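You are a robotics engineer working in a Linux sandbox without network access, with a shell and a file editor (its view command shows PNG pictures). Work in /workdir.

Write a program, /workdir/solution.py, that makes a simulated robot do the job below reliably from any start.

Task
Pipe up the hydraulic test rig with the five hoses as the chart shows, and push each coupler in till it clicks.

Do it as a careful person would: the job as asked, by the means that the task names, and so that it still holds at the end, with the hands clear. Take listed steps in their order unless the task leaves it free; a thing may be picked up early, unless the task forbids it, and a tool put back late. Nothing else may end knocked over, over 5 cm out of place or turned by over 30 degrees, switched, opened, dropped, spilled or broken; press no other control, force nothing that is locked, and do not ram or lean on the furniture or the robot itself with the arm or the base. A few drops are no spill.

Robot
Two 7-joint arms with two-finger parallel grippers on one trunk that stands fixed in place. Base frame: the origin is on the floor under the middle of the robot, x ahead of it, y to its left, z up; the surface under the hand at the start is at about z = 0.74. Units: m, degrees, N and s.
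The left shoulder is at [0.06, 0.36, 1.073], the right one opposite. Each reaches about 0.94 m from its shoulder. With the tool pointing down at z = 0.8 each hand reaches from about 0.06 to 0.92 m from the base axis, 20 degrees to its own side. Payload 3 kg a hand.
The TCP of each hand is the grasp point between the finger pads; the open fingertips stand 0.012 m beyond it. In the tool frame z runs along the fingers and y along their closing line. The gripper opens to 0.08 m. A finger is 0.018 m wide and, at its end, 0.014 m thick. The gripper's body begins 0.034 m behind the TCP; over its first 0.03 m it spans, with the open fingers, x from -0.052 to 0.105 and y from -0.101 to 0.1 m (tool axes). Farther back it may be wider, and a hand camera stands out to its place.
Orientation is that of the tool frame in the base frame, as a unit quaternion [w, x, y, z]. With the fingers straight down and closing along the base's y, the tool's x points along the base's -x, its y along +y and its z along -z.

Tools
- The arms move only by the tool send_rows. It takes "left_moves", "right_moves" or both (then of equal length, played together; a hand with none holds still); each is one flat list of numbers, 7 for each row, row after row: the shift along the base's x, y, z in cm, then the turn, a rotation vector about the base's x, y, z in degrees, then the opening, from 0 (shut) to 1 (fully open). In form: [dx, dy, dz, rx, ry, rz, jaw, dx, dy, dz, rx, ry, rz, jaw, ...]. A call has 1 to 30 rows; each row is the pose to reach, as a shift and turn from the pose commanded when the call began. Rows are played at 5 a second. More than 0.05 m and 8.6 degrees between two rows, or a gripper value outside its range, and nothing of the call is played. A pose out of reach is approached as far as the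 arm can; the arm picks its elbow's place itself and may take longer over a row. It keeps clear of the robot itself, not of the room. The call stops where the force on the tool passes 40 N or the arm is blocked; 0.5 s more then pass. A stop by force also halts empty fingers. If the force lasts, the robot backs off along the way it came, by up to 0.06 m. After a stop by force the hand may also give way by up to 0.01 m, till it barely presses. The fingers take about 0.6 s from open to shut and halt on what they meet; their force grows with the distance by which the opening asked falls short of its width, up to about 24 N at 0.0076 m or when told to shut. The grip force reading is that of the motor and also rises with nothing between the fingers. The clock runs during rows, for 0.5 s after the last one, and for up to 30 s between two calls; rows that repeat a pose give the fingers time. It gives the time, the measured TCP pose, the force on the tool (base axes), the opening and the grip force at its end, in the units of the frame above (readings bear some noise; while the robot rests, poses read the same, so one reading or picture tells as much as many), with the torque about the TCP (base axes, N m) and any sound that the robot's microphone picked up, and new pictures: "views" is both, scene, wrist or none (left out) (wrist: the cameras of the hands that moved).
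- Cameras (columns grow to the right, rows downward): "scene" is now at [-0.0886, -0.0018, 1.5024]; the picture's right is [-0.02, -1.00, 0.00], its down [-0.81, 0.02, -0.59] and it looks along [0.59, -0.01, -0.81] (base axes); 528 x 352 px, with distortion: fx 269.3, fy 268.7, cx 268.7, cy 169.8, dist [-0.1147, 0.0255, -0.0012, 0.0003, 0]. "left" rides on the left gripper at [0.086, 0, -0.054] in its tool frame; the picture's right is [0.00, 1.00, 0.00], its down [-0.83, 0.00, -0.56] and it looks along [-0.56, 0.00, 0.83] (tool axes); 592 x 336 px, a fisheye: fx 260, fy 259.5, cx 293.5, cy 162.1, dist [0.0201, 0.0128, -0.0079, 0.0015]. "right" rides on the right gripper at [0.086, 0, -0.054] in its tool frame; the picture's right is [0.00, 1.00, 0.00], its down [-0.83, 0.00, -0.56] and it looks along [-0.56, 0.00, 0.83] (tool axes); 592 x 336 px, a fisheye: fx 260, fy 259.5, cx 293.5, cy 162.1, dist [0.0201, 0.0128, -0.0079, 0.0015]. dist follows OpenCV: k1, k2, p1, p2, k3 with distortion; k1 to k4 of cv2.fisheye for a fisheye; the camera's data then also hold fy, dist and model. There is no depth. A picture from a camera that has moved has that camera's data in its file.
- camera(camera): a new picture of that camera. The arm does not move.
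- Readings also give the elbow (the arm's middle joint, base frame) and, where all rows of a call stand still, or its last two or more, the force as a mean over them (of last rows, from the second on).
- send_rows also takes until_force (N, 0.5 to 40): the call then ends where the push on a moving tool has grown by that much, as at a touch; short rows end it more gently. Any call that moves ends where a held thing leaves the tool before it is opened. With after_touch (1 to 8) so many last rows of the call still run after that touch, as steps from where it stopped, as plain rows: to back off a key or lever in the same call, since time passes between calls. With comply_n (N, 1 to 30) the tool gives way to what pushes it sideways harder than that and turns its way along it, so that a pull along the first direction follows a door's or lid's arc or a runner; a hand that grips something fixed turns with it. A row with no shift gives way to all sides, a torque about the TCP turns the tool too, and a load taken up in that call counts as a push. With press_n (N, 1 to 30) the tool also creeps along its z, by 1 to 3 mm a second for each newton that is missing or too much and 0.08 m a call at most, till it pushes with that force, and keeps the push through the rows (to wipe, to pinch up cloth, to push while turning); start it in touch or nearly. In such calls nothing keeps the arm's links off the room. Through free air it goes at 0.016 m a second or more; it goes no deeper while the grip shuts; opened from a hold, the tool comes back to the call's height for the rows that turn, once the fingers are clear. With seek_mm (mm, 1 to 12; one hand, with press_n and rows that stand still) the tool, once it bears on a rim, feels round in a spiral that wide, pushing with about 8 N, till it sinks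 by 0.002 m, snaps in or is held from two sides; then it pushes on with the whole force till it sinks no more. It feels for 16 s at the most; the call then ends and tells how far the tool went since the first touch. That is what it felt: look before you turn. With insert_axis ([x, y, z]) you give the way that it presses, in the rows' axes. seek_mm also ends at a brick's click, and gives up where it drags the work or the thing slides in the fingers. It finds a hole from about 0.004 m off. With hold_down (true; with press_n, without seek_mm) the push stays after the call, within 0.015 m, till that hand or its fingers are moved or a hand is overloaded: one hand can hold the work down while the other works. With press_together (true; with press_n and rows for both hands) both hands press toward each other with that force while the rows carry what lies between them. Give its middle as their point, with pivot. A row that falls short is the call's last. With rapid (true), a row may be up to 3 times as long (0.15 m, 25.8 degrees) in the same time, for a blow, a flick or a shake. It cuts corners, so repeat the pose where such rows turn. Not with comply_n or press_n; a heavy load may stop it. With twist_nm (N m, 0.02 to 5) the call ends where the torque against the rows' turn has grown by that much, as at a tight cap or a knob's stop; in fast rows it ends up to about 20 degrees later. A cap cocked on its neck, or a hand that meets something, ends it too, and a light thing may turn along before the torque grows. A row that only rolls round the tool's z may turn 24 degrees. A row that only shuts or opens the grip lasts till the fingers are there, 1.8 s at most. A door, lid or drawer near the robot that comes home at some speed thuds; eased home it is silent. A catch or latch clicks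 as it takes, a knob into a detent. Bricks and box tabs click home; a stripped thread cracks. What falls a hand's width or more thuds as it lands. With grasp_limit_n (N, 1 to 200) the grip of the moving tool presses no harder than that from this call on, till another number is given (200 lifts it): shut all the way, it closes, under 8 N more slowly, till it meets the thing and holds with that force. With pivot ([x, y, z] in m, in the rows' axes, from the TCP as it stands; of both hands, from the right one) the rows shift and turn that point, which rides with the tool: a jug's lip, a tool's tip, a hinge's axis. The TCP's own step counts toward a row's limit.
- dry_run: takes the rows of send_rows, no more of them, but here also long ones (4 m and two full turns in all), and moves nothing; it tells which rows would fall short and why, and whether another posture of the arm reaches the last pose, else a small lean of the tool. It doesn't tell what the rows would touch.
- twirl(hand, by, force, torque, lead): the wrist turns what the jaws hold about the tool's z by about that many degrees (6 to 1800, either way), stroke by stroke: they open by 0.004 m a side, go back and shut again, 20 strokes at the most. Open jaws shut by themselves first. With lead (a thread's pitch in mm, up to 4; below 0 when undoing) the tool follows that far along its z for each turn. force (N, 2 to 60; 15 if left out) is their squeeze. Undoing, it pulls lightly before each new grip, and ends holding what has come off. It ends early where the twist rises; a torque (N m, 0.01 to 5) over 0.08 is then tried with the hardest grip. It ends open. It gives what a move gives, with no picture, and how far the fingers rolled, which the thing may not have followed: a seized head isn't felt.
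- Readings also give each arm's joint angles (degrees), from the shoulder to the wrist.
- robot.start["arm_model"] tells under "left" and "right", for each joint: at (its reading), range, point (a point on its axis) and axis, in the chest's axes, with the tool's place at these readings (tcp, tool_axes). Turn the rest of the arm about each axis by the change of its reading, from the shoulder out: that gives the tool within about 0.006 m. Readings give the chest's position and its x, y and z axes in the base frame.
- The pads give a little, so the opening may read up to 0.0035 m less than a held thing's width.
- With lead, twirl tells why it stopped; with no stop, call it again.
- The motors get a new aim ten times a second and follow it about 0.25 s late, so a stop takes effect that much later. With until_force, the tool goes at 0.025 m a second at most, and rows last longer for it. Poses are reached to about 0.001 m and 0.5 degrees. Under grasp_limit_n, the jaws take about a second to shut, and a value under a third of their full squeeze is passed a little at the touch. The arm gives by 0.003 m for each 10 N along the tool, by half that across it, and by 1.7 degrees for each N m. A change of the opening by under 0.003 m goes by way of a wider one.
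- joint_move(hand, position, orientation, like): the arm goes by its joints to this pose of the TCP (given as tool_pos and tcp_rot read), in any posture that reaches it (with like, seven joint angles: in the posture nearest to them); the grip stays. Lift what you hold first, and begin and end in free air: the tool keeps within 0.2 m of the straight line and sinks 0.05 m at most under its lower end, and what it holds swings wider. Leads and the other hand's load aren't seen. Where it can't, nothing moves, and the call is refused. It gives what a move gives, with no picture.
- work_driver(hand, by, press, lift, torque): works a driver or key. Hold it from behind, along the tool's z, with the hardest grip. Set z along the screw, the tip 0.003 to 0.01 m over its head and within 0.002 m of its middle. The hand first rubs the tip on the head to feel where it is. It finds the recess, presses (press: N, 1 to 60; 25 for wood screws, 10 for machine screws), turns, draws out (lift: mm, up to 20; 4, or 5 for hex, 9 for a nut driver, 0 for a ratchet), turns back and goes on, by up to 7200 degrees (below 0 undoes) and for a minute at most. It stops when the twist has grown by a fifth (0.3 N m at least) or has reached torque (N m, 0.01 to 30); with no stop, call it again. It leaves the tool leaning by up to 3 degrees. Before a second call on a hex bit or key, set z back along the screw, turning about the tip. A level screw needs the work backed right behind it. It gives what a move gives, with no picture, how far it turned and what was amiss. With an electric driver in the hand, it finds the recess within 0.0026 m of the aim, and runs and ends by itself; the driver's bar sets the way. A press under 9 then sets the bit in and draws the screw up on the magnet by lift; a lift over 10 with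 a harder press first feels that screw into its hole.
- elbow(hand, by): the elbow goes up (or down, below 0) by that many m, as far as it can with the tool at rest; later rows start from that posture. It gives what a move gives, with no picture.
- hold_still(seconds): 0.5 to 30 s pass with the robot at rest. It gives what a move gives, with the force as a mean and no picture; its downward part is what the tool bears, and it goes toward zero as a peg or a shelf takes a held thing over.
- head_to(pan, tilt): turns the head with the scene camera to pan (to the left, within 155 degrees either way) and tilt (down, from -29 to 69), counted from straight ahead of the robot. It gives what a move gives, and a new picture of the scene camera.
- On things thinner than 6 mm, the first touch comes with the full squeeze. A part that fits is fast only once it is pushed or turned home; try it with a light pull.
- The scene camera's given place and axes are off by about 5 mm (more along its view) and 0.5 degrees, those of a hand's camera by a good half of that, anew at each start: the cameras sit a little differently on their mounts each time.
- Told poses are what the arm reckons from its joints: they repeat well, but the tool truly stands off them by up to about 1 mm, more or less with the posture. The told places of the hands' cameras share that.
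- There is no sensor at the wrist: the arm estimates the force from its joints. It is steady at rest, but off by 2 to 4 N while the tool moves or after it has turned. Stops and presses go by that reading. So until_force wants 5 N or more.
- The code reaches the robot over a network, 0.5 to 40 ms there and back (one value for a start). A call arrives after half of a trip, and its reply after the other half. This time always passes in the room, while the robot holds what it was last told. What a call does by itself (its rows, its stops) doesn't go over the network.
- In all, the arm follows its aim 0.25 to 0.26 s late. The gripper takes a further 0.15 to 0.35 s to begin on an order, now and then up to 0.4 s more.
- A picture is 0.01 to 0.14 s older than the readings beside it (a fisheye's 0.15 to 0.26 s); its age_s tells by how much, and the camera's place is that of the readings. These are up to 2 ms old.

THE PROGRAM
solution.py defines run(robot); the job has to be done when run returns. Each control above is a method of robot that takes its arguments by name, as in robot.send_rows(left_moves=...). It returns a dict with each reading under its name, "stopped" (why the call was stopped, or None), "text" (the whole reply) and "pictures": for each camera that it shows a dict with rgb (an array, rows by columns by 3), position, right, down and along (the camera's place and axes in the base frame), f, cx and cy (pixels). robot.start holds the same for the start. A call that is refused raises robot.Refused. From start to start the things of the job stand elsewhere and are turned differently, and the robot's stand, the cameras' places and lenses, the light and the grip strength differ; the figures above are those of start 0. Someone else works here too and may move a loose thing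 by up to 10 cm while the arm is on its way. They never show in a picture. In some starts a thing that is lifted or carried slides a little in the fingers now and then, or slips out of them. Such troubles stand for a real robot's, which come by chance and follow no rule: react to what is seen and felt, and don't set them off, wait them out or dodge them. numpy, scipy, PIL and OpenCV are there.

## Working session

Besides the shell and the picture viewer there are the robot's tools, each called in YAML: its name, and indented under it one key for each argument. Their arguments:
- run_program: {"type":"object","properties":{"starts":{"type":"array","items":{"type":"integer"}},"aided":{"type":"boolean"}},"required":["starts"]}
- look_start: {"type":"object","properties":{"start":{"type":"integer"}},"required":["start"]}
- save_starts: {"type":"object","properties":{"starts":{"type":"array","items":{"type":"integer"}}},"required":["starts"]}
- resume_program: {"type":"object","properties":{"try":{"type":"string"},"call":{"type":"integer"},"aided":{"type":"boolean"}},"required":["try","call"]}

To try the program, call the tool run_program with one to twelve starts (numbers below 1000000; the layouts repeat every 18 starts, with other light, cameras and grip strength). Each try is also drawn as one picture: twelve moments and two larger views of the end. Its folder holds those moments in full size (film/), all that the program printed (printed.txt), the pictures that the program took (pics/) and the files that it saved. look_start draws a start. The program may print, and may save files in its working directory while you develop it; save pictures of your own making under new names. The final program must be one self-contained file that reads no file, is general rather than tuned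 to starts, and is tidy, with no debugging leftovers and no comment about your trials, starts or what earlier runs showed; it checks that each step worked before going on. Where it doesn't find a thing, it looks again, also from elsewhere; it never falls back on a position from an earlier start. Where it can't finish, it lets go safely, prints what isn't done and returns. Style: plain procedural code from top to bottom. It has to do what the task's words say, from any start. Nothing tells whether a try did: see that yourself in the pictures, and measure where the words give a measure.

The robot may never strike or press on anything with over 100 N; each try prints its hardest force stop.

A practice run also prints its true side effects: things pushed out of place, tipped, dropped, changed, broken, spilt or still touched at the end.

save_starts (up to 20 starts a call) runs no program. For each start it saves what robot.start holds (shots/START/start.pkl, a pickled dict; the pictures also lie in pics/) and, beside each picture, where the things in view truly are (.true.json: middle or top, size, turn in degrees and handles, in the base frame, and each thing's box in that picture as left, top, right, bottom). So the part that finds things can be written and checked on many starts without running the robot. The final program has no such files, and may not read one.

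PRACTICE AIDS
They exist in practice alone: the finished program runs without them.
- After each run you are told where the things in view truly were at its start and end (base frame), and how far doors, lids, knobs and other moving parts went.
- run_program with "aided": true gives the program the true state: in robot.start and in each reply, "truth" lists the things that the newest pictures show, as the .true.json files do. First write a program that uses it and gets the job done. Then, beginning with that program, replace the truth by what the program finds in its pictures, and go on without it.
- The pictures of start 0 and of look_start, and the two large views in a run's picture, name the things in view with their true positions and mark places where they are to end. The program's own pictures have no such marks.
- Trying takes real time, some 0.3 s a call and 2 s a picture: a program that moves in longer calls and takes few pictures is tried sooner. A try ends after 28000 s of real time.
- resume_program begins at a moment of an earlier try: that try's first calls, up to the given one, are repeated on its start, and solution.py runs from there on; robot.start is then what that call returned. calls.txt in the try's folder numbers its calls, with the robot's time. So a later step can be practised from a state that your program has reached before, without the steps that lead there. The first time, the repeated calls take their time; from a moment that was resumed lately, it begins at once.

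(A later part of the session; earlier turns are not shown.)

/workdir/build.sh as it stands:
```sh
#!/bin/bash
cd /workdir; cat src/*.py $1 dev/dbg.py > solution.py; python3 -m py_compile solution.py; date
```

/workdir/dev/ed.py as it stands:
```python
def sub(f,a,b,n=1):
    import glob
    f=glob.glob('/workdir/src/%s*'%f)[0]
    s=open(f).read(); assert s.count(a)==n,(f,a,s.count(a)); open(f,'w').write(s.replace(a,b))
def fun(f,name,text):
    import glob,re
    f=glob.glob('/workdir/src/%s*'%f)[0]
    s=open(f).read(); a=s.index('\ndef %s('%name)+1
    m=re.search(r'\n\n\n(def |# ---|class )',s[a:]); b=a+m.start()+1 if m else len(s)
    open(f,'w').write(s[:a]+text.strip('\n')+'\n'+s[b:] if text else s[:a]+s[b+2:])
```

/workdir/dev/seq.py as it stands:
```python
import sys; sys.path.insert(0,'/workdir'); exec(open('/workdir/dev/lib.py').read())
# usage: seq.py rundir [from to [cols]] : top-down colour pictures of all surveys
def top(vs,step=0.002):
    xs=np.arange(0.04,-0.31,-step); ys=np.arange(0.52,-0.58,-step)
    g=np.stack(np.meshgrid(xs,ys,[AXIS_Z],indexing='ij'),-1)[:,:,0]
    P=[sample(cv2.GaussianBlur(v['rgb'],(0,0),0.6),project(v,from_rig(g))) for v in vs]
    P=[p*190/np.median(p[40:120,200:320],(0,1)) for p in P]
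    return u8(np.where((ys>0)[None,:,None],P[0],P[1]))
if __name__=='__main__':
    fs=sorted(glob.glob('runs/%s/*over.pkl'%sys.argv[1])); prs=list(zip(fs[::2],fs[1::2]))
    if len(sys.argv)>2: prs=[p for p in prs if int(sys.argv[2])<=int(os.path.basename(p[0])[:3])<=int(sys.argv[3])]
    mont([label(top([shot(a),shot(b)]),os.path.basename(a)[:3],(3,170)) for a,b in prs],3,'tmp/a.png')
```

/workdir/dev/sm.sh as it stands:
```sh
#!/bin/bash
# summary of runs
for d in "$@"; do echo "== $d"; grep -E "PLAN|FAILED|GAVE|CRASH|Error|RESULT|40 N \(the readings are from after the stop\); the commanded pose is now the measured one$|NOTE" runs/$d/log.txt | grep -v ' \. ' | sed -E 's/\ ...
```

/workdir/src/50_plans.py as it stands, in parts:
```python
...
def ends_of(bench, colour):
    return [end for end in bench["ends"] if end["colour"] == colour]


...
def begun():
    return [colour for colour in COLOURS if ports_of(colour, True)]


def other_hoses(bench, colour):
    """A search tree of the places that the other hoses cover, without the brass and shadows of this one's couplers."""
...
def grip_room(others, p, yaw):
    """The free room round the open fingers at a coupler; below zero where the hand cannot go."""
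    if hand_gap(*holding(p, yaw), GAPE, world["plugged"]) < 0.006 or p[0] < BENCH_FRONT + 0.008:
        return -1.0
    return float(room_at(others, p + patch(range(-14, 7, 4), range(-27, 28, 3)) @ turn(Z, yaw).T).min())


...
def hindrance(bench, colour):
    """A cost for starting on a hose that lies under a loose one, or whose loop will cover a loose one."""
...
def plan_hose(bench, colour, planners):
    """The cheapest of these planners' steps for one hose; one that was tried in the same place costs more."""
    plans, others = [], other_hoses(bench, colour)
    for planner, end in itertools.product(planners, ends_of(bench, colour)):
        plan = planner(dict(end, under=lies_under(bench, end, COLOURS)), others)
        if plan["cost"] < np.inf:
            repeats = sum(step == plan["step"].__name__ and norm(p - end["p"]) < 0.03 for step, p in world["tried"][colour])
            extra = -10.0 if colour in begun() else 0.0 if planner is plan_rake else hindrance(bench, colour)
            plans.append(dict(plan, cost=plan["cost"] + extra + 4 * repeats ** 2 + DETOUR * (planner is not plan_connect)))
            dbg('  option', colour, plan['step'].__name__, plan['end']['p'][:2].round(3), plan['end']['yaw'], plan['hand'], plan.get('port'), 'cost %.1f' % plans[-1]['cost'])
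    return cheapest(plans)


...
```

View /workdir/tmp/b.png

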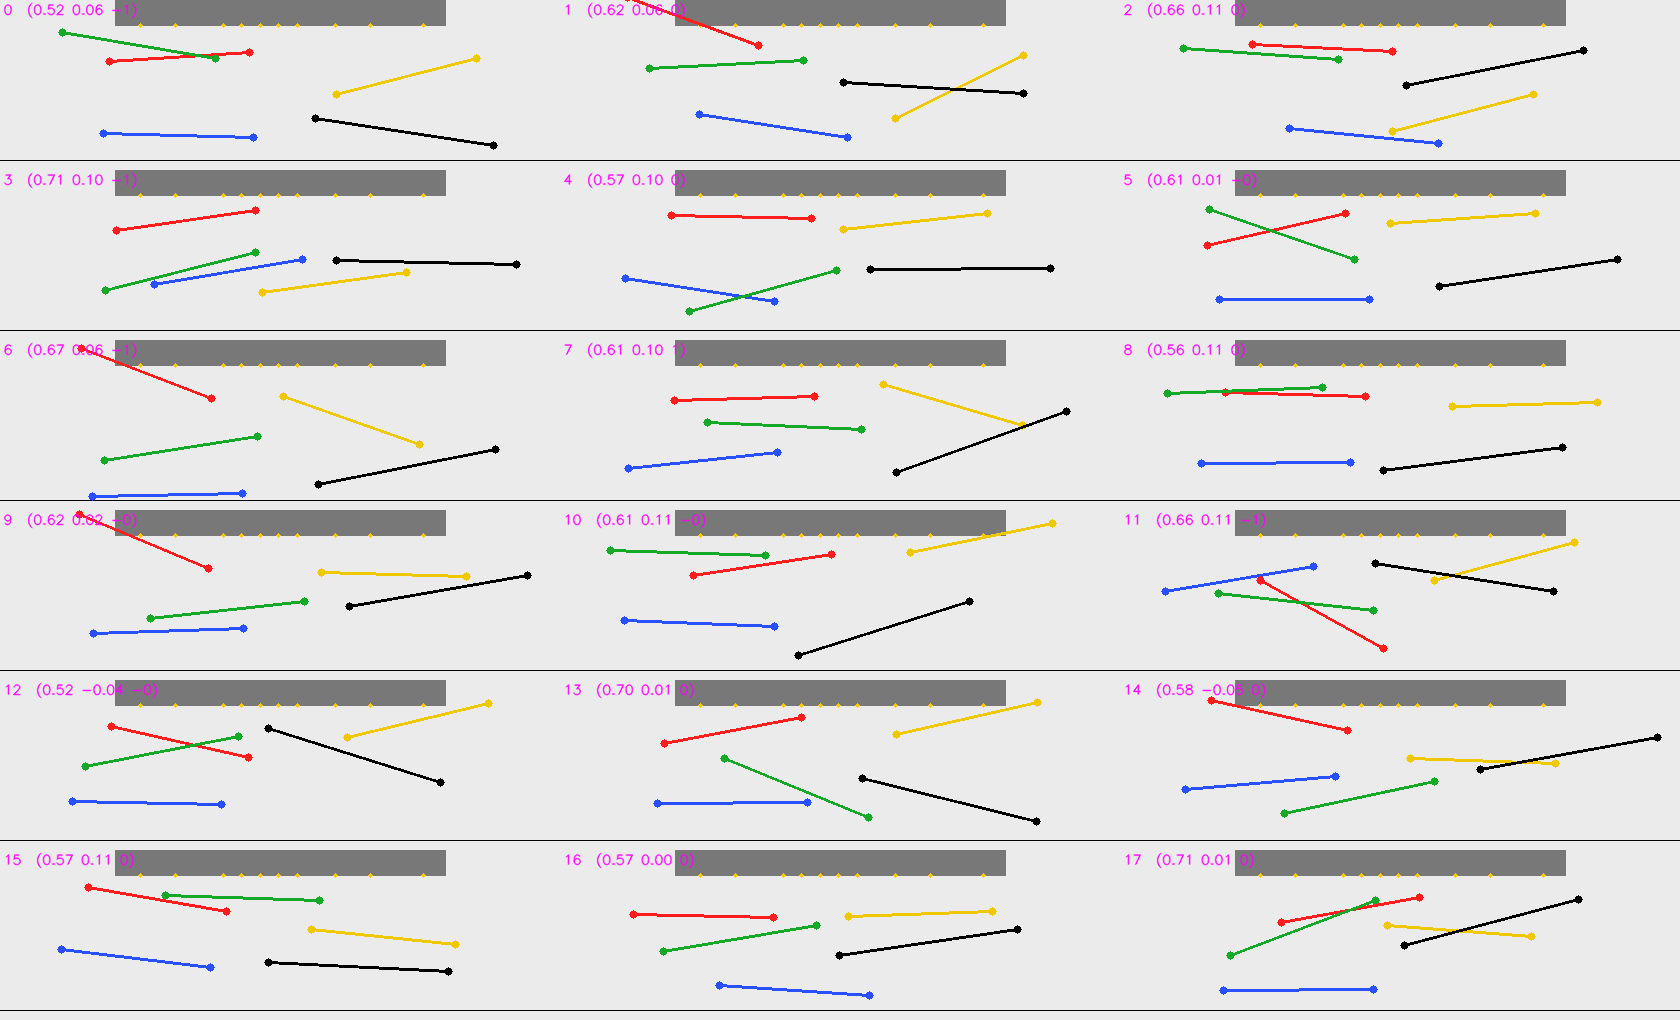

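```bash
cd /workdir && cat > tmp/e.py <<'E'
exec(open('/workdir/dev/ed.py').read())
sub('50','''    plans, others = [], other_hoses(bench, colour)
    for planner, end in itertools.product(planners, ends_of(bench, colour)):''','''    plans, others = [], other_hoses(bench, colour)
    grippable = any(end["score"] > 0 and grip_room(others, end["p"], end["yaw"]) > 0.003 for end in ends_of(bench, colour))
    for planner, end in itertools.product(planners, ends_of(bench, colour)):''')
sub('50','''            extra = -10.0 if colour in begun() else 0.0 if planner is plan_rake else hindrance(bench, colour)
''','''            extra = 6.0 * grippable if planner is plan_rake else 0.0 if colour in begun() else hindrance(bench, colour)
            extra -= 10.0 * (colour in begun())
''')
E
python3 tmp/e.py; (python3 dev/syn.py 0 1 2 3 4 5 6 7 8 > tmp/s1.txt &  python3 dev/syn.py 9 10 11 12 13 14 15 16 17 > tmp/s2.txt; wait); cat tmp/s1.txt tmp/s2.txt
```

```text
0 blu:conn l(-225,12)TANK 21.1 | red:rake l(-55,20) 7.3 | yel:conn r(-139,-152)UP 8.6 | gre:rela l(-15,394) 14.1 | bla:conn r(-186,-111)TIP 4.7 13s
1 blu:conn l(-224,-54)TANK 5.7 | red:rake l(57,385) 8.4 | yel:conn r(-186,-151)UP 12.8 | gre:rake l(-71,32) 12.6 | bla:conn r(-114,-47)TIP 7.3 8s
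2 blu:conn l(-237,-116)TANK 5.7 | red:rake l(-52,-24) 7.5 | yel:rake r(-138,-306) 12.2 | gre:rake l(-46,392) 12.2 | bla:conn r(-121,-53)C 5.1 7s
3 blu:rake l(-128,-84)H 17.5 | red:rake l(-70,287) 7.0 | yel:conn r(-194,-5)UP 6.6 | gre:rake l(-114,8) 17.0 | bla:conn r(-130,-152)C 5.7 6s
4 blu:conn l(-167,388)TANK 23.9 | red:rake r(-40,296) 8.8 | yel:rake r(-69,-46) 8.1 | gre:conn r(-150,-33)DOWN 4.0 | bla:conn r(-148,-101)TIP 16.9 7s
5 blu:conn l(-208,21)TANK 6.3 | red:conn l(-100,344)PUMP 12.8 | yel:rake r(-56,-21) 6.7 | gre:rela r(-129,50) 9.0 | bla:rake r(-129,-474) 13.5 9s
6 blu:conn l(-256,35)TANK 4.7 | red:rake l(-66,96)H 10.0 | yel:conn r(-159,-319)UP 3.5 | gre:conn r(-143,4)DOWN 4.0 | bla:conn r(-168,-470)TIP 3.9 2s
7 blu:conn l(-175,84)TANK 18.4 | red:rake l(-70,290) 7.9 | yel:rake r(-39,-127) 7.2 | gre:conn r(-129,-83)DOWN 4.9 | bla:conn r(-92,-492)TIP 6.4 7s
8 blu:conn l(-195,58)TANK 20.1 | red:rake l(-62,29) 7.2 | yel:conn r(-75,-434)UP 12.1 | gre:rake l(-56,424) 14.6 | bla:conn r(-211,-6)TIP 4.0 9s
9 blu:conn l(-187,33)T 5.0 | red:rake l(-67,102)H 10.6 | yel:rake r(-75,-122) 7.9 | gre:conn r(-133,-88)DOWN 6.4 | bla:conn r(-81,-534)TIP 6.5 5s
10 blu:conn l(-170,391)T 6.5 | red:rake l(-38,-23) 8.7 | yel:rake r(22,-465) 8.7 | gre:rake l(-30,419) 13.5 | bla:conn r(-241,43)TIP 4.0 6s
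11 blu:conn l(-113,428)T 4.9 | red:conn l(-226,-6)PUMP 4.8 | yel:rake r(-90,-109) 9.7 | gre:rela r(-151,13) 12.4 | bla:rake r(-112,-347) 12.2 6s
12 blu:conn l(-199,76)TANK 18.8 | red:rake l(-104,22)H 8.2 | yel:conn r(3,-456)UP 6.3 | gre:rela l(-123,348) 14.5 | bla:rake r(-47,-16) 13.4 10s
13 blu:conn l(-197,324)T 6.7 | red:rake l(-77,311) 12.7 | yel:rake r(4,-434)H 9.2 | gre:conn r(-106,191)DOWN 4.6 | bla:conn r(-146,-84)C 4.9 5s
14 blu:conn l(-142,89)T 8.2 | red:rake l(-50,64)H 11.1 | yel:rake r(-106,-61) 8.6 | gre:conn r(-216,191)DOWN 6.0 | bla:rake r(-65,-555) 14.1 9s
15 blu:conn l(-149,396)TANK 7.0 | red:conn l(-24,343)PUMP 6.5 | yel:conn r(-108,-103)UP 4.2 | gre:rake r(-41,189) 11.0 | bla:conn r(-175,-16)TIP 18.0 5s
16 blu:conn l(-241,-98)TANK 6.2 | red:rake l(-78,373) 14.4 | yel:rake r(-83,-56) 8.1 | gre:rake l(-101,6) 12.3 | bla:rake r(-109,-395) 17.4 9s
17 blu:conn l(-229,12)TANK 5.7 | red:rake l(-94,196) 10.1 | yel:conn r(-122,-303)A 11.5 | gre:rake l(-51,8) 16.3 | bla:rake r(-49,-396) 12.5 8s
```

```bash
cd /workdir && ./build.sh
```

```text
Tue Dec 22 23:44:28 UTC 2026
```

run_program:
  starts: [0,1,4,2,5,6]
  aided: true

```text
start 0: the program ran to its end; ended at 534 s after 296 calls; force stops 0; side effects: red hose a on the floor; green hose b on the floor; picture: runs/013_start0/film.png
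truly, at the start (base frame, m): blue hose middle [0.301, 0.231, 0.744]; blue hose coupler middle [0.307, 0.381, 0.746], turned 51.0 degrees; blue hose coupler middle [0.295, 0.081, 0.746], turned 55.0 degrees; red hose middle [0.456, 0.225, 0.749]; red hose coupler middle [0.451, 0.366, 0.746], turned 53.0 degrees; red hose coupler middle [0.465, 0.086, 0.746], turned -51.0 degrees; yellow hose middle [0.413, -0.227, 0.744]; yellow hose coupler middle [0.378, -0.086, 0.746], turned 74.0 degrees; yellow hose coupler middle [0.447, -0.368, 0.746], turned 65.0 degrees; green hose middle [0.483, 0.307, 0.744]; green hose coupler middle [0.511, 0.459, 0.746], turned 35.0 degrees; green hose coupler middle [0.454, 0.155, 0.746], turned -17.0 degrees; black hose middle [0.302, -0.221, 0.744]; black hose coupler middle [0.332, -0.044, 0.746], turned 52.0 degrees; black hose coupler middle [0.271, -0.398, 0.746], turned 86.0 degrees; hose chart middle [0.761, 0.026, 0.873], turned -96.0 degrees
truly, at the end (base frame, m): blue hose middle [0.43, 0.206, 0.781]; blue hose coupler middle [0.5, 0.13, 0.79], turned 90.0 degrees; blue hose coupler middle [0.5, 0.295, 0.79], turned 71.0 degrees; yellow hose middle [0.432, -0.027, 0.775]; yellow hose coupler middle [0.499, -0.095, 0.789], turned 72.0 degrees; yellow hose coupler middle [0.5, 0.056, 0.789], turned 96.0 degrees; black hose middle [0.278, -0.218, 0.744]; black hose coupler middle [0.325, -0.046, 0.746], turned -2.0 degrees; black hose coupler middle [0.273, -0.396, 0.746], turned 120.0 degrees; hose chart middle [0.761, 0.026, 0.873], turned -96.0 degrees
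Not connected: PUMP, P, B, C, DOWN, TIP

start 1: the program ran to its end; ended at 451 s after 269 calls; force stops 0; side effects: black hose a on the floor; black hose b on the floor; picture: runs/013_start1/film.png
truly, at the start (base frame, m): blue hose middle [0.415, 0.152, 0.744]; blue hose coupler middle [0.438, 0.3, 0.746], turned 44.0 degrees; blue hose coupler middle [0.393, 0.004, 0.746], turned 49.0 degrees; red hose middle [0.616, 0.316, 0.747]; red hose coupler middle [0.675, 0.444, 0.746], turned 5.0 degrees; red hose coupler middle [0.577, 0.182, 0.746], turned 119.0 degrees; yellow hose middle [0.509, -0.212, 0.745]; yellow hose coupler middle [0.431, -0.093, 0.746], turned 18.0 degrees; yellow hose coupler middle [0.556, -0.349, 0.746], turned 169.0 degrees; green hose middle [0.538, 0.246, 0.744]; green hose coupler middle [0.53, 0.4, 0.746], turned 51.0 degrees; green hose coupler middle [0.546, 0.091, 0.746], turned 89.0 degrees; black hose middle [0.493, -0.168, 0.744]; black hose coupler middle [0.503, 0.011, 0.746], turned 67.0 degrees; black hose coupler middle [0.48, -0.348, 0.746], turned 82.0 degrees
truly, at the end (base frame, m): blue hose middle [0.531, 0.207, 0.776]; blue hose coupler middle [0.6, 0.13, 0.79], turned 82.0 degrees; blue hose coupler middle [0.6, 0.295, 0.789], turned 109.0 degrees; red hose middle [0.529, 0.158, 0.783]; red hose coupler middle [0.601, 0.225, 0.789], turned 90.0 degrees; red hose coupler middle [0.6, 0.093, 0.789], turned 91.0 degrees; yellow hose middle [0.532, -0.028, 0.777]; yellow hose coupler middle [0.6, -0.095, 0.79], turned -81.0 degrees; yellow hose coupler middle [0.6, 0.056, 0.789], turned 97.0 degrees; green hose middle [0.506, -0.09, 0.757]; green hose coupler middle [0.599, -0.165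, 0.789], turned -85.0 degrees; green hose coupler middle [0.505, 0.052, 0.746], turned -144.0 degrees
Not connected: B, C

start 4: the program ran to its end; ended at 550 s after 317 calls; force stops 0; side effects: none; picture: runs/013_start4/film.png
truly, at the start (base frame, m): blue hose middle [0.379, 0.343, 0.744]; blue hose coupler middle [0.4, 0.492, 0.746], turned 7.0 degrees; blue hose coupler middle [0.356, 0.195, 0.746], turned 138.0 degrees; red hose middle [0.525, 0.261, 0.744]; red hose coupler middle [0.528, 0.401, 0.746], turned 42.0 degrees; red hose coupler middle [0.523, 0.121, 0.746], turned 55.0 degrees; yellow hose middle [0.517, -0.086, 0.744]; yellow hose coupler middle [0.5, 0.058, 0.746], turned 67.0 degrees; yellow hose coupler middle [0.534, -0.23, 0.746], turned 58.0 degrees; green hose middle [0.391, 0.222, 0.744]; green hose coupler middle [0.335, 0.364, 0.747], turned -55.0 degrees; green hose coupler middle [0.419, 0.07, 0.746], turned 26.0 degrees; black hose middle [0.424, -0.178, 0.744]; black hose coupler middle [0.422, 0.002, 0.746], turned 63.0 degrees; black hose coupler middle [0.426, -0.358, 0.746], turned 96.0 degrees; hose chart middle [0.816, 0.067, 0.873], turned -92.0 degrees
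truly, at the end (base frame, m): blue hose middle [0.48, 0.257, 0.777]; blue hose coupler middle [0.549, 0.18, 0.789], turned -14.0 degrees; blue hose coupler middle [0.551, 0.345, 0.79], turned 160.0 degrees; red hose middle [0.481, 0.199, 0.775]; red hose coupler middle [0.55, 0.143, 0.79], turned 19.0 degrees; red hose coupler middle [0.549, 0.275, 0.79], turned -130.0 degrees; yellow hose middle [0.482, 0.023, 0.777]; yellow hose coupler middle [0.551, 0.106, 0.789], turned 42.0 degrees; yellow hose coupler middle [0.549, -0.045, 0.789], turned -153.0 degrees; green hose middle [0.481, -0.026, 0.777]; green hose coupler middle [0.55, 0.069, 0.789], turned -86.0 degrees; green hose coupler middle [0.551, -0.114, 0.79], turned 91.0 degrees; black hose middle [0.481, -0.096, 0.777]; black hose coupler middle [0.55, 0.032, 0.789], turned -87.0 degrees; black hose coupler middle [0.549, -0.22, 0.79], turned -92.0 degrees; hose chart middle [0.816, 0.067, 0.873], turned -92.0 degrees
All ten couplers are in.

start 2: the program ran to its end; ended at 482 s after 298 calls; force stops 0; side effects: none; picture: runs/013_start2/film.png
truly, at the start (base frame, m): blue hose middle [0.435, 0.142, 0.744]; blue hose coupler middle [0.455, 0.291, 0.746], turned 41.0 degrees; blue hose coupler middle [0.424, -0.006, 0.746], turned 60.0 degrees; red hose middle [0.616, 0.225, 0.744]; red hose coupler middle [0.623, 0.365, 0.746], turned 40.0 degrees; red hose coupler middle [0.609, 0.086, 0.746], turned 53.0 degrees; yellow hose middle [0.479, -0.058, 0.744]; yellow hose coupler middle [0.449, 0.085, 0.746], turned 89.0 degrees; yellow hose coupler middle [0.523, -0.196, 0.746], turned 120.0 degrees; green hose middle [0.604, 0.348, 0.744]; green hose coupler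 middle [0.615, 0.503, 0.746], turned 44.0 degrees; green hose coupler middle [0.593, 0.194, 0.746], turned 82.0 degrees; black hose middle [0.576, -0.119, 0.744]; black hose coupler middle [0.54, 0.057, 0.746], turned 73.0 degrees; black hose coupler middle [0.611, -0.296, 0.746], turned 107.0 degrees
truly, at the end (base frame, m): blue hose middle [0.581, 0.257, 0.774]; blue hose coupler middle [0.65, 0.18, 0.79], turned 72.0 degrees; blue hose coupler middle [0.65, 0.345, 0.789], turned -110.0 degrees; red hose middle [0.582, 0.201, 0.776]; red hose coupler middle [0.651, 0.275, 0.79], turned 14.0 degrees; red hose coupler middle [0.65, 0.143, 0.789], turned -160.0 degrees; yellow hose middle [0.582, 0.023, 0.778]; yellow hose coupler middle [0.65, 0.106, 0.79], turned 14.0 degrees; yellow hose coupler middle [0.651, -0.045, 0.79], turned 151.0 degrees; green hose middle [0.581, -0.024, 0.782]; green hose coupler middle [0.651, -0.115, 0.79], turned 90.0 degrees; green hose coupler middle [0.651, 0.069, 0.79], turned 89.0 degrees; black hose middle [0.582, -0.095, 0.773]; black hose coupler middle [0.65, 0.032, 0.79], turned -84.0 degrees; black hose coupler middle [0.65, -0.219, 0.789], turned -94.0 degrees; hose chart middle [0.942, 0.002, 0.873], turned -87.0 degrees
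All ten couplers are in.

start 5: the program ran to its end; ended at 837 s after 588 calls; force stops 0; side effects: none; picture: runs/013_start5/film.png
truly, at the start (base frame, m): blue hose middle [0.406, 0.181, 0.744]; blue hose coupler middle [0.406, 0.331, 0.746], turned 53.0 degrees; blue hose coupler middle [0.406, 0.031, 0.746], turned 57.0 degrees; red hose middle [0.547, 0.216, 0.744]; red hose coupler middle [0.515, 0.353, 0.746], turned 104.0 degrees; red hose coupler middle [0.578, 0.078, 0.746], turned 116.0 degrees; yellow hose middle [0.566, -0.157, 0.744]; yellow hose coupler middle [0.557, -0.013, 0.746], turned 64.0 degrees; yellow hose coupler middle [0.575, -0.302, 0.746], turned 55.0 degrees; green hose middle [0.547, 0.201, 0.745]; green hose coupler middle [0.587, 0.349, 0.746], turned 151.0 degrees; green hose coupler middle [0.485, 0.059, 0.746], turned -22.0 degrees; black hose middle [0.456, -0.288, 0.744]; black hose coupler middle [0.43, -0.11, 0.746], turned 70.0 degrees; black hose coupler middle [0.482, -0.466, 0.746], turned 104.0 degrees; hose chart middle [0.887, -0.105, 0.873], turned -80.0 degrees
truly, at the end (base frame, m): blue hose middle [0.531, 0.157, 0.774]; blue hose coupler middle [0.601, 0.08, 0.789], turned 24.0 degrees; blue hose coupler middle [0.6, 0.245, 0.789], turned 117.0 degrees; red hose middle [0.531, 0.103, 0.775]; red hose coupler middle [0.598, 0.043, 0.789], turned 84.0 degrees; red hose coupler middle [0.6, 0.175, 0.79], turned -22.0 degrees; yellow hose middle [0.531, -0.075, 0.78]; yellow hose coupler middle [0.601, 0.006, 0.79], turned -90.0 degrees; yellow hose coupler middle [0.6, -0.145, 0.789], turned -95.0 degrees; green hose middle [0.532, -0.128, 0.774]; green hose coupler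 middle [0.6, -0.031, 0.789], turned 86.0 degrees; green hose coupler middle [0.6, -0.215, 0.79], turned -118.0 degrees; black hose middle [0.428, -0.301, 0.755]; black hose coupler middle [0.304, -0.286, 0.658], turned 18.0 degrees; black hose coupler middle [0.601, -0.32, 0.79], turned 91.0 degrees; hose chart middle [0.887, -0.105, 0.873], turned -80.0 degrees
Not connected: C

start 6: the program ran to its end; ended at 568 s after 342 calls; force stops 0; side effects: none; picture: runs/013_start6/film.png
truly, at the start (base frame, m): blue hose middle [0.415, 0.248, 0.744]; blue hose coupler middle [0.414, 0.398, 0.746], turned 54.0 degrees; blue hose coupler middle [0.417, 0.098, 0.746], turned 58.0 degrees; red hose middle [0.647, 0.291, 0.746]; red hose coupler middle [0.71, 0.417, 0.746], turned -31.0 degrees; red hose coupler middle [0.607, 0.157, 0.746], turned 125.0 degrees; yellow hose middle [0.559, -0.122, 0.744]; yellow hose coupler middle [0.608, 0.014, 0.746], turned 41.0 degrees; yellow hose coupler middle [0.509, -0.258, 0.746], turned 31.0 degrees; green hose middle [0.507, 0.219, 0.744]; green hose coupler middle [0.486, 0.373, 0.746], turned 56.0 degrees; green hose coupler middle [0.529, 0.066, 0.746], turned 94.0 degrees; black hose middle [0.466, -0.232, 0.744]; black hose coupler middle [0.433, -0.055, 0.746], turned 72.0 degrees; black hose coupler middle [0.498, -0.409, 0.746], turned 106.0 degrees
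truly, at the end (base frame, m): blue hose middle [0.581, 0.207, 0.776]; blue hose coupler middle [0.65, 0.295, 0.789], turned -10.0 degrees; blue hose coupler middle [0.651, 0.13, 0.79], turned -177.0 degrees; red hose middle [0.578, 0.159, 0.781]; red hose coupler middle [0.65, 0.093, 0.789], turned -6.0 degrees; red hose coupler middle [0.649, 0.225, 0.789], turned 162.0 degrees; yellow hose middle [0.581, -0.028, 0.778]; yellow hose coupler middle [0.649, 0.056, 0.789], turned -86.0 degrees; yellow hose coupler middle [0.65, -0.095, 0.789], turned -167.0 degrees; green hose middle [0.583, -0.077, 0.775]; green hose coupler middle [0.65, -0.165, 0.789], turned -89.0 degrees; green hose coupler middle [0.65, 0.019, 0.789], turned -94.0 degrees; black hose middle [0.581, -0.144, 0.776]; black hose coupler middle [0.65, -0.018, 0.789], turned -90.0 degrees; black hose coupler middle [0.651, -0.269, 0.789], turned -95.0 degrees; hose chart middle [0.908, -0.11, 0.873], turned -96.0 degrees
All ten couplers are in.
```

```bash
cd /workdir; dev/sm.sh 013_start0 013_start1 013_start4 013_start2 013_start5 013_start6; python3 dev/seq.py 013_start0
```

```text
== 013_start0
[23 c22] 7 rake right red [-.047  .03 ] (False, None) cost 7.9
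[54 c32] 9 relay left yellow [-.133 -.143] (None, (([-.13253507, -.14296017,  .0065    ]), -75.0)) far (-.068,-.405) cost 12.0
[93 c47] 11 connect left blue [-.215  .024] TANK far (-.2,.049) cost 11.1
[147 c70] 15 relay left blue [-.28   .219] (None, (([-.24667061,  .22882726,  .0065    ]), -18.21202746154728)) far (-.014,.236) c
[156 c73] FAILED the left hand was stopped: it fell short
[165 c80] 17 connect right yellow [-.16  -.017] UP far (-.2,.026) cost 2.2
[202 c104] 21 connect right yellow [-.224  .008] A far (-.224,.008) cost -9.4
[244 c132] 26 relay left blue [-.28   .223] (None, (([-.24677722,  .23412645,  .0065    ]), -17.091664043297413)) far (-.015,.235)
[252 c135] FAILED the left hand was stopped: it fell short
[261 c141] 28 connect left red [-.132  .044] PUMP far (-.16,-.021) cost 4.1
[293 c156] FAILED the red coupler does not click in PUMP
[310 c168] 32 connect right red [-.227  .156] PUMP far (-.16,-.021) cost 1.9
[332 c179] FAILED the red coupler has slid in the fingers
[352 c191] 36 connect right red [-.239  .141] PUMP far (-.16,-.021) cost 5.9
[362 c199] FAILED the red coupler does not lie where it did
[370 c205] 41 relay right red [-.238  .144] (None, (([-.2378722 ,  .14395246,  .0065    ]), -9.0)) far (-.266,.153) cost 8.8
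[377 c206] FAILED the right arm has no way there: it found no way there; nothing moved
[380 c211] 43 relay left green [-.     .403] (None, (([-.00023643,  .4027608 ,  .0065    ]), -99.0)) far (-.068,.12) cost 1.5
[419 c227] 45 connect right green [-.163 -.015] DOWN far (-.16,.001) cost 3.2
[452 c243] FAILED the green coupler does not click in DOWN
[472 c256] 49 relay right blue [-.278  .159] (None, (([-.24851231,  .17715504,  .0065    ]), 28.698571178263563)) far (-.014,.236)
[499 c271] 51 connect left blue [-.18   .011] T far (-.18,.011) cost -8.7
[534 c295] RESULT ['PUMP', 'P', 'B', 'C', 'DOWN', 'TIP']
== 013_start1
[20 c20] 7 connect left blue [-.217 -.049] TANK far (-.16,.027) cost 5.7
[58 c43] 11 connect left blue [-.175  .026] T far (-.175,.026) cost -9.5
[92 c66] 15 connect right yellow [-.178 -.152] UP far (-.16,.05) cost 3.9
[132 c89] 19 connect right yellow [-.169  .046] A far (-.169,.046) cost -9.5
[166 c111] 23 connect right black [-.131 -.405] TIP far (-.18,-.058) cost 2.5
[209 c136] 27 relay right black [-.281 -.317] (None, (([-.22633356, -.32484615,  .0065    ]), -7.43668938141127)) far (-.017,-.334
[236 c151] 29 relay right black [-.037 -.268] (None, (([-.06966343, -.23714801,  .0065    ]), -7.999999999999972)) far (-.264,-.06
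[266 c167] 31 relay left green [-.079  .342] (None, (([-.07946851,  .34245504,  .0065    ]), -84.0)) far (-.064,.062) cost 7.1
[302 c183] 33 connect right green [-.163 -.137] DOWN far (-.16,.001) cost 1.8
[341 c206] 37 relay left red [.066 .388] (None, (([.06565864, .38822922, .0065    ]), -111.00000000000006)) far (.02,.295) cost 6.
[377 c222] 39 connect right red [-.166  .057] PUMP far (-.18,-.01) cost 2.0
[414 c245] 43 connect left red [-.201 -.011] P far (-.201,-.011) cost -9.4
[451 c269] RESULT ['B', 'C']
== 013_start4
[22 c21] 7 connect right green [-.142 -.032] DOWN far (-.16,.001) cost 7.5
[74 c44] 11 relay left green [-.189  .013] (None, (([-.15449261, -.05350015,  .0065    ]), -53.000000000000114)) far (-.017,-.215)
[99 c59] 13 connect right green [-.206 -.03 ] B far (-.206,-.03) cost -8.7
[136 c82] 17 rake left red [-.038  .017] (False, None) cost 9.4
[166 c93] 19 connect right red [-.095  .038] PUMP far (-.22,.022) cost 4.9
[205 c116] 23 relay left red [-.191 -.004] (None, (([-.14881879,  .09786889,  .0065    ]), 3.9990851259125)) far (-.013,.156) cost
[234 c131] 25 connect left red [-.212  .007] P far (-.212,.007) cost -8.1
[269 c153] 29 connect left blue [-.17  -.004] TANK far (-.16,.027) cost 3.3
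[308 c176] 33 connect left blue [-.204  .039] T far (-.204,.039) cost -8.6
[344 c199] 37 rake right yellow [-.028 -.335] (True, None) cost 12.2
[367 c209] 39 relay right yellow [-.064 -.318] (None, (([-.08464947, -.28959439,  .0065    ]), -17.99999999999983)) far (-.069,-.0
[402 c225] 41 connect right yellow [-.175  .184] UP far (-.18,.04) cost 1.8
[440 c248] 45 connect right yellow [-.192  .036] A far (-.192,.036) cost -9.5
[473 c270] 49 connect right black [-.137 -.466] TIP far (-.16,-.05) cost 2.9
[517 c295] 53 connect right black [-.156 -.04 ] C far (-.156,-.04) cost -9.5
[550 c317] RESULT []
== 013_start2
[23 c21] 7 connect right black [-.121 -.048] C far (-.16,-.35) cost 4.9
[63 c45] 11 connect right black [-.186 -.35 ] TIP far (-.186,-.35) cost -8.9
[99 c68] 15 connect left blue [-.235 -.109] TANK far (-.16,.027) cost 5.6
[137 c91] 19 connect left blue [-.195  .029] T far (-.195,.029) cost -9.5
[172 c113] 23 rake left red [-.053 -.023] (False, None) cost 8.2
[199 c123] 25 connect left red [-.152  .001] P far (-.16,.227) cost 5.6
[253 c157] 31 connect left red [-.194  .213] PUMP far (-.194,.213) cost -9.1
[300 c189] 37 connect right yellow [-.139 -.3  ] UP far (-.2,.026) cost 2.2
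[340 c213] 41 connect right yellow [-.204  .027] A far (-.204,.027) cost -9.5
[376 c236] 45 relay left green [-.045  .396] (None, (([-.04510815,  .39588489,  .0065    ]), 81.0)) far (-.104,.112) cost 6.4
[410 c252] 47 connect right green [-.164 -.142] DOWN far (-.16,.001) cost 1.6
[447 c275] 51 connect right green [-.149  .006] B far (-.149,.006) cost -9.6
[482 c298] RESULT []
== 013_start5
[22 c21] 7 connect left blue [-.202  .026] TANK far (-.2,.049) cost 6.3
[61 c45] 11 connect left blue [-.213  .046] T far (-.213,.046) cost -5.4
[97 c67] 15 connect left red [-.095  .347] PUMP far (-.2,.004) cost 5.9
[131 c83] FAILED the red coupler does not click in PUMP
[150 c96] 19 connect left red [-.221 -.006] PUMP far (-.2,.004) cost 2.3
[188 c119] 23 relay left red [-.281  .149] (None, (([-.24617681,  .15445297,  .0065    ]), 7.9474133188786595)) far (-.017,.159) c
[217 c134] 25 connect left red [-.169 -.026] P far (-.169,-.026) cost -9.5
[251 c156] 29 connect right green [-.165  .1  ] DOWN far (-.16,.001) cost 5.8
[294 c180] 33 connect right green [-.187 -.004] B far (-.187,-.004) cost -9.5
[329 c203] 37 rake right yellow [-.037 -.308] (True, None) cost 12.2
[350 c213] 39 relay right yellow [-.082 -.299] (None, (([-.09821174, -.2675677 ,  .0065    ]), -27.999085125912586)) far (-.064,-.
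[384 c229] 41 connect right yellow [-.173  .186] UP far (-.16,.05) cost 1.8
[413 c244] FAILED the yellow coupler does not click in UP
[431 c256] 45 connect right yellow [-.161 -.062] UP far (-.16,.05) cost 1.8
[480 c289] 51 connect right yellow [-.185  .044] A far (-.185,.044) cost -9.5
[515 c312] 55 connect right black [-.129 -.476] TIP far (-.18,-.058) cost 2.2
[568 c347] FAILED the black coupler does not go into TIP
[586 c359] 63 connect right black [-.198 -.329] TIP far (-.18,-.058) cost 4.2
[625 c382] 67 relay right black [-.28  -.286] (None, (([-.22713745, -.29908287,  .0065    ]), -16.36823398886554)) far (-.016,-.33
[629 c383] FAILED the right arm has no way there: it found no way there; nothing moved
[633 c388] 69 relay right black [-.28  -.286] (None, (([-.22718157, -.2992601 ,  .0065    ]), -15.643565007930647)) far (-.016,-.3
[636 c389] FAILED the right arm has no way there: it found no way there; nothing moved
[639 c394] 71 relay right black [-.28  -.286] (None, (([-.2271464 , -.29911911,  .0065    ]), -16.424570651721297)) far (-.012,-.3
[642 c395] FAILED the right arm has no way there: it found no way there; nothing moved
[646 c400] 73 relay right black [-.28  -.286] (None, (([-.22710037, -.29900296,  .0065    ]), -16.763769819277968)) far (-.016,-.3
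[649 c401] FAILED the right arm has no way there: it found no way there; nothing moved
[653 c406] 75 relay right black [-.28  -.286] (None, (([-.2271456 , -.29918635,  .0065    ]), -16.04839273146854)) far (-.016,-.33
[657 c407] FAILED the right arm has no way there: it found no way there; nothing moved
[661 c412] 77 relay right black [-.28  -.286] (None, (([-.22718348, -.29933701,  .0065    ]), -15.283046453551037)) far (-.016,-.3
[664 c413] FAILED the right arm has no way there: it found no way there; nothing moved
[668 c418] 79 relay right black [-.28  -.286] (None, (([-.22713516, -.29914438,  .0065    ]), -14.983464806074608)) far (-.017,-.3
[672 c419] FAILED the right arm has no way there: it found no way there; nothing moved
[676 c424] 81 relay right black [-.28  -.286] (None, (([-.22717961, -.29932175,  .0065    ]), -15.259290827096152)) far (-.017,-.3
[679 c425] FAILED the right arm has no way there: it found no way there; nothing moved
[683 c430] 83 relay right black [-.28  -.286] (None, (([-.22718231, -.29926301,  .0065    ]), -15.648098307553028)) far (-.016,-.3
[687 c431] FAILED the right arm has no way there: it found no way there; nothing moved
[691 c436] 85 relay right black [-.28  -.286] (None, (([-.22718614, -.29927823,  .0065    ]), -15.671775447474374)) far (-.016,-.3
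[694 c437] FAILED the right arm has no way there: it found no way there; nothing moved
[697 c442] 87 relay right black [-.28  -.286] (None, (([-.2271083 , -.29901787,  .0065    ]), -16.314600871487755)) far (-.016,-.3
[700 c443] FAILED the right arm has no way there: it found no way there; nothing moved
[704 c448] 89 relay right black [-.28  -.286] (None, (([-.22710467, -.29902055,  .0065    ]), -15.79078018847963)) far (-.017,-.33
[708 c449] FAILED the right arm has no way there: it found no way there; nothing moved
[712 c454] 91 relay right black [-.28  -.286] (None, (([-.22710556, -.29902421,  .0065    ]), -15.796457534825663)) far (-.016,-.3
[715 c455] FAILED the right arm has no way there: it found no way there; nothing moved
[719 c460] 93 relay right black [-.28  -.286] (None, (([-.22718528, -.29931801,  .0065    ]), -15.203286305224196)) far (-.016,-.3
[722 c461] FAILED the right arm has no way there: it found no way there; nothing moved
[725 c466] 95 relay right black [-.281 -.286] (None, (([-.22709484, -.29890815,  .0065    ]), -17.04406937717954)) far (-.016,-.33
[729 c467] FAILED the right arm has no way there: it found no way there; nothing moved
[733 c472] 97 relay right black [-.28  -.286] (None, (([-.22716913, -.29928023,  .0065    ]), -15.194701383258462)) far (-.017,-.3
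[736 c473] FAILED the right arm has no way there: it found no way there; nothing moved
[740 c478] 99 relay right black [-.28  -.286] (None, (([-.22718439, -.2992713 ,  .0065    ]), -15.660997353068979)) far (-.017,-.3
[743 c479] FAILED the right arm has no way there: it found no way there; nothing moved
[746 c484] 101 relay right black [-.28  -.286] (None, (([-.22717007, -.29928399,  .0065    ]), -16.200239175123215)) far (-.017,-.
[750 c485] FAILED the right arm has no way there: it found no way there; nothing moved
[754 c490] 103 relay right black [-.28  -.286] (None, (([-.22712259, -.29909355,  .0065    ]), -15.90416102393067)) far (-.017,-.3
[757 c491] FAILED the right arm has no way there: it found no way there; nothing moved
[761 c496] 105 relay right black [-.28  -.286] (None, (([-.22717304, -.29929573,  .0065    ]), -15.218812151864768)) far (-.016,-.
[764 c497] FAILED the right arm has no way there: it found no way there; nothing moved
[768 c502] 107 relay right black [-.28  -.286] (None, (([-.22713479, -.29907205,  .0065    ]), -16.351423358766283)) far (-.016,-.
[772 c503] FAILED the right arm has no way there: it found no way there; nothing moved
[776 c508] 109 relay right black [-.281 -.286] (None, (([-.22713692, -.29912483,  .0065    ]), -15.903126697924563)) far (-.016,-.
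[779 c509] FAILED the right arm has no way there: it found no way there; nothing moved
[783 c514] 111 relay right black [-.28  -.286] (None, (([-.22711005, -.29907345,  .0065    ]), -15.343918480342722)) far (-.016,-.
[787 c515] FAILED the right arm has no way there: it found no way there; nothing moved
[790 c520] 113 relay right black [-.28  -.286] (None, (([-.22711683, -.299101  ,  .0065    ]), -15.38670249197628)) far (-.017,-.3
[794 c521] FAILED the right arm has no way there: it found no way there; nothing moved
[798 c526] 115 relay right black [-.28  -.286] (None, (([-.22716362, -.29923202,  .0065    ]), -16.069802101055302)) far (-.016,-.
[802 c527] FAILED the right arm has no way there: it found no way there; nothing moved
[805 c532] 117 relay right black [-.28  -.286] (None, (([-.22719671, -.29936305,  .0065    ]), -15.273397703979754)) far (-.016,-.
[809 c533] FAILED the right arm has no way there: it found no way there; nothing moved
[813 c538] 119 relay right black [-.28  -.286] (None, (([-.22717275, -.2992684 ,  .0065    ]), -15.126079536049247)) far (-.016,-.
[816 c539] FAILED the right arm has no way there: it found no way there; nothing moved
[820 c544] 121 relay right black [-.281 -.286] (None, (([-.2270929 , -.29897229,  .0065    ]), -16.611485544282232)) far (-.016,-.
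[823 c545] FAILED the right arm has no way there: it found no way there; nothing moved
[826 c550] 123 relay right black [-.28  -.286] (None, (([-.22717523, -.29927823,  .0065    ]), -15.141378056249096)) far (-.016,-.
[828 c551] FAILED the right arm has no way there: it found no way there; nothing moved
[832 c556] 125 relay right black [-.28  -.286] (None, (([-.22717758, -.29931371,  .0065    ]), -15.246781133339141)) far (-.016,-.
[836 c557] FAILED the right arm has no way there: it found no way there; nothing moved
[837 c558] RESULT ['C']
== 013_start6
[23 c20] 7 connect right green [-.131  .008] DOWN far (-.16,.001) cost 4.0
[52 c35] FAILED the green coupler does not click in DOWN
[70 c47] 11 connect right green [-.199  .04 ] DOWN far (-.16,.001) cost 3.5
[108 c71] 15 connect right green [-.198 -.017] B far (-.198,-.017) cost -9.5
[142 c93] 19 connect right yellow [-.153 -.314] UP far (-.16,.05) cost 3.0
[188 c117] 23 connect right yellow [-.189  .038] A far (-.189,.038) cost -9.5
[222 c139] 27 connect right black [-.163 -.467] TIP far (-.16,-.05) cost 2.0
[266 c163] 31 connect right black [-.173 -.056] C far (-.173,-.056) cost -9.6
[302 c186] 35 rake left red [-.053  .102] (False, None) cost 6.8
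[328 c197] 37 connect left blue [-.249  .041] TANK far (-.16,.027) cost 1.8
[356 c212] FAILED the blue coupler does not click in TANK
[373 c224] 41 connect left blue [-.163  .303] TANK far (-.16,.027) cost 1.6
[402 c238] FAILED the blue coupler does not click in TANK
[419 c250] 45 connect left blue [-.188  .017] TANK far (-.16,.027) cost 1.6
[456 c274] 49 connect left blue [-.203  .038] T far (-.203,.038) cost -5.5
[492 c297] 53 connect left red [-.2    .129] PUMP far (-.2,.004) cost 2.4
[533 c320] 57 connect left red [-.214 -.009] P far (-.214,-.009) cost -9.5
[568 c342] RESULT []
```

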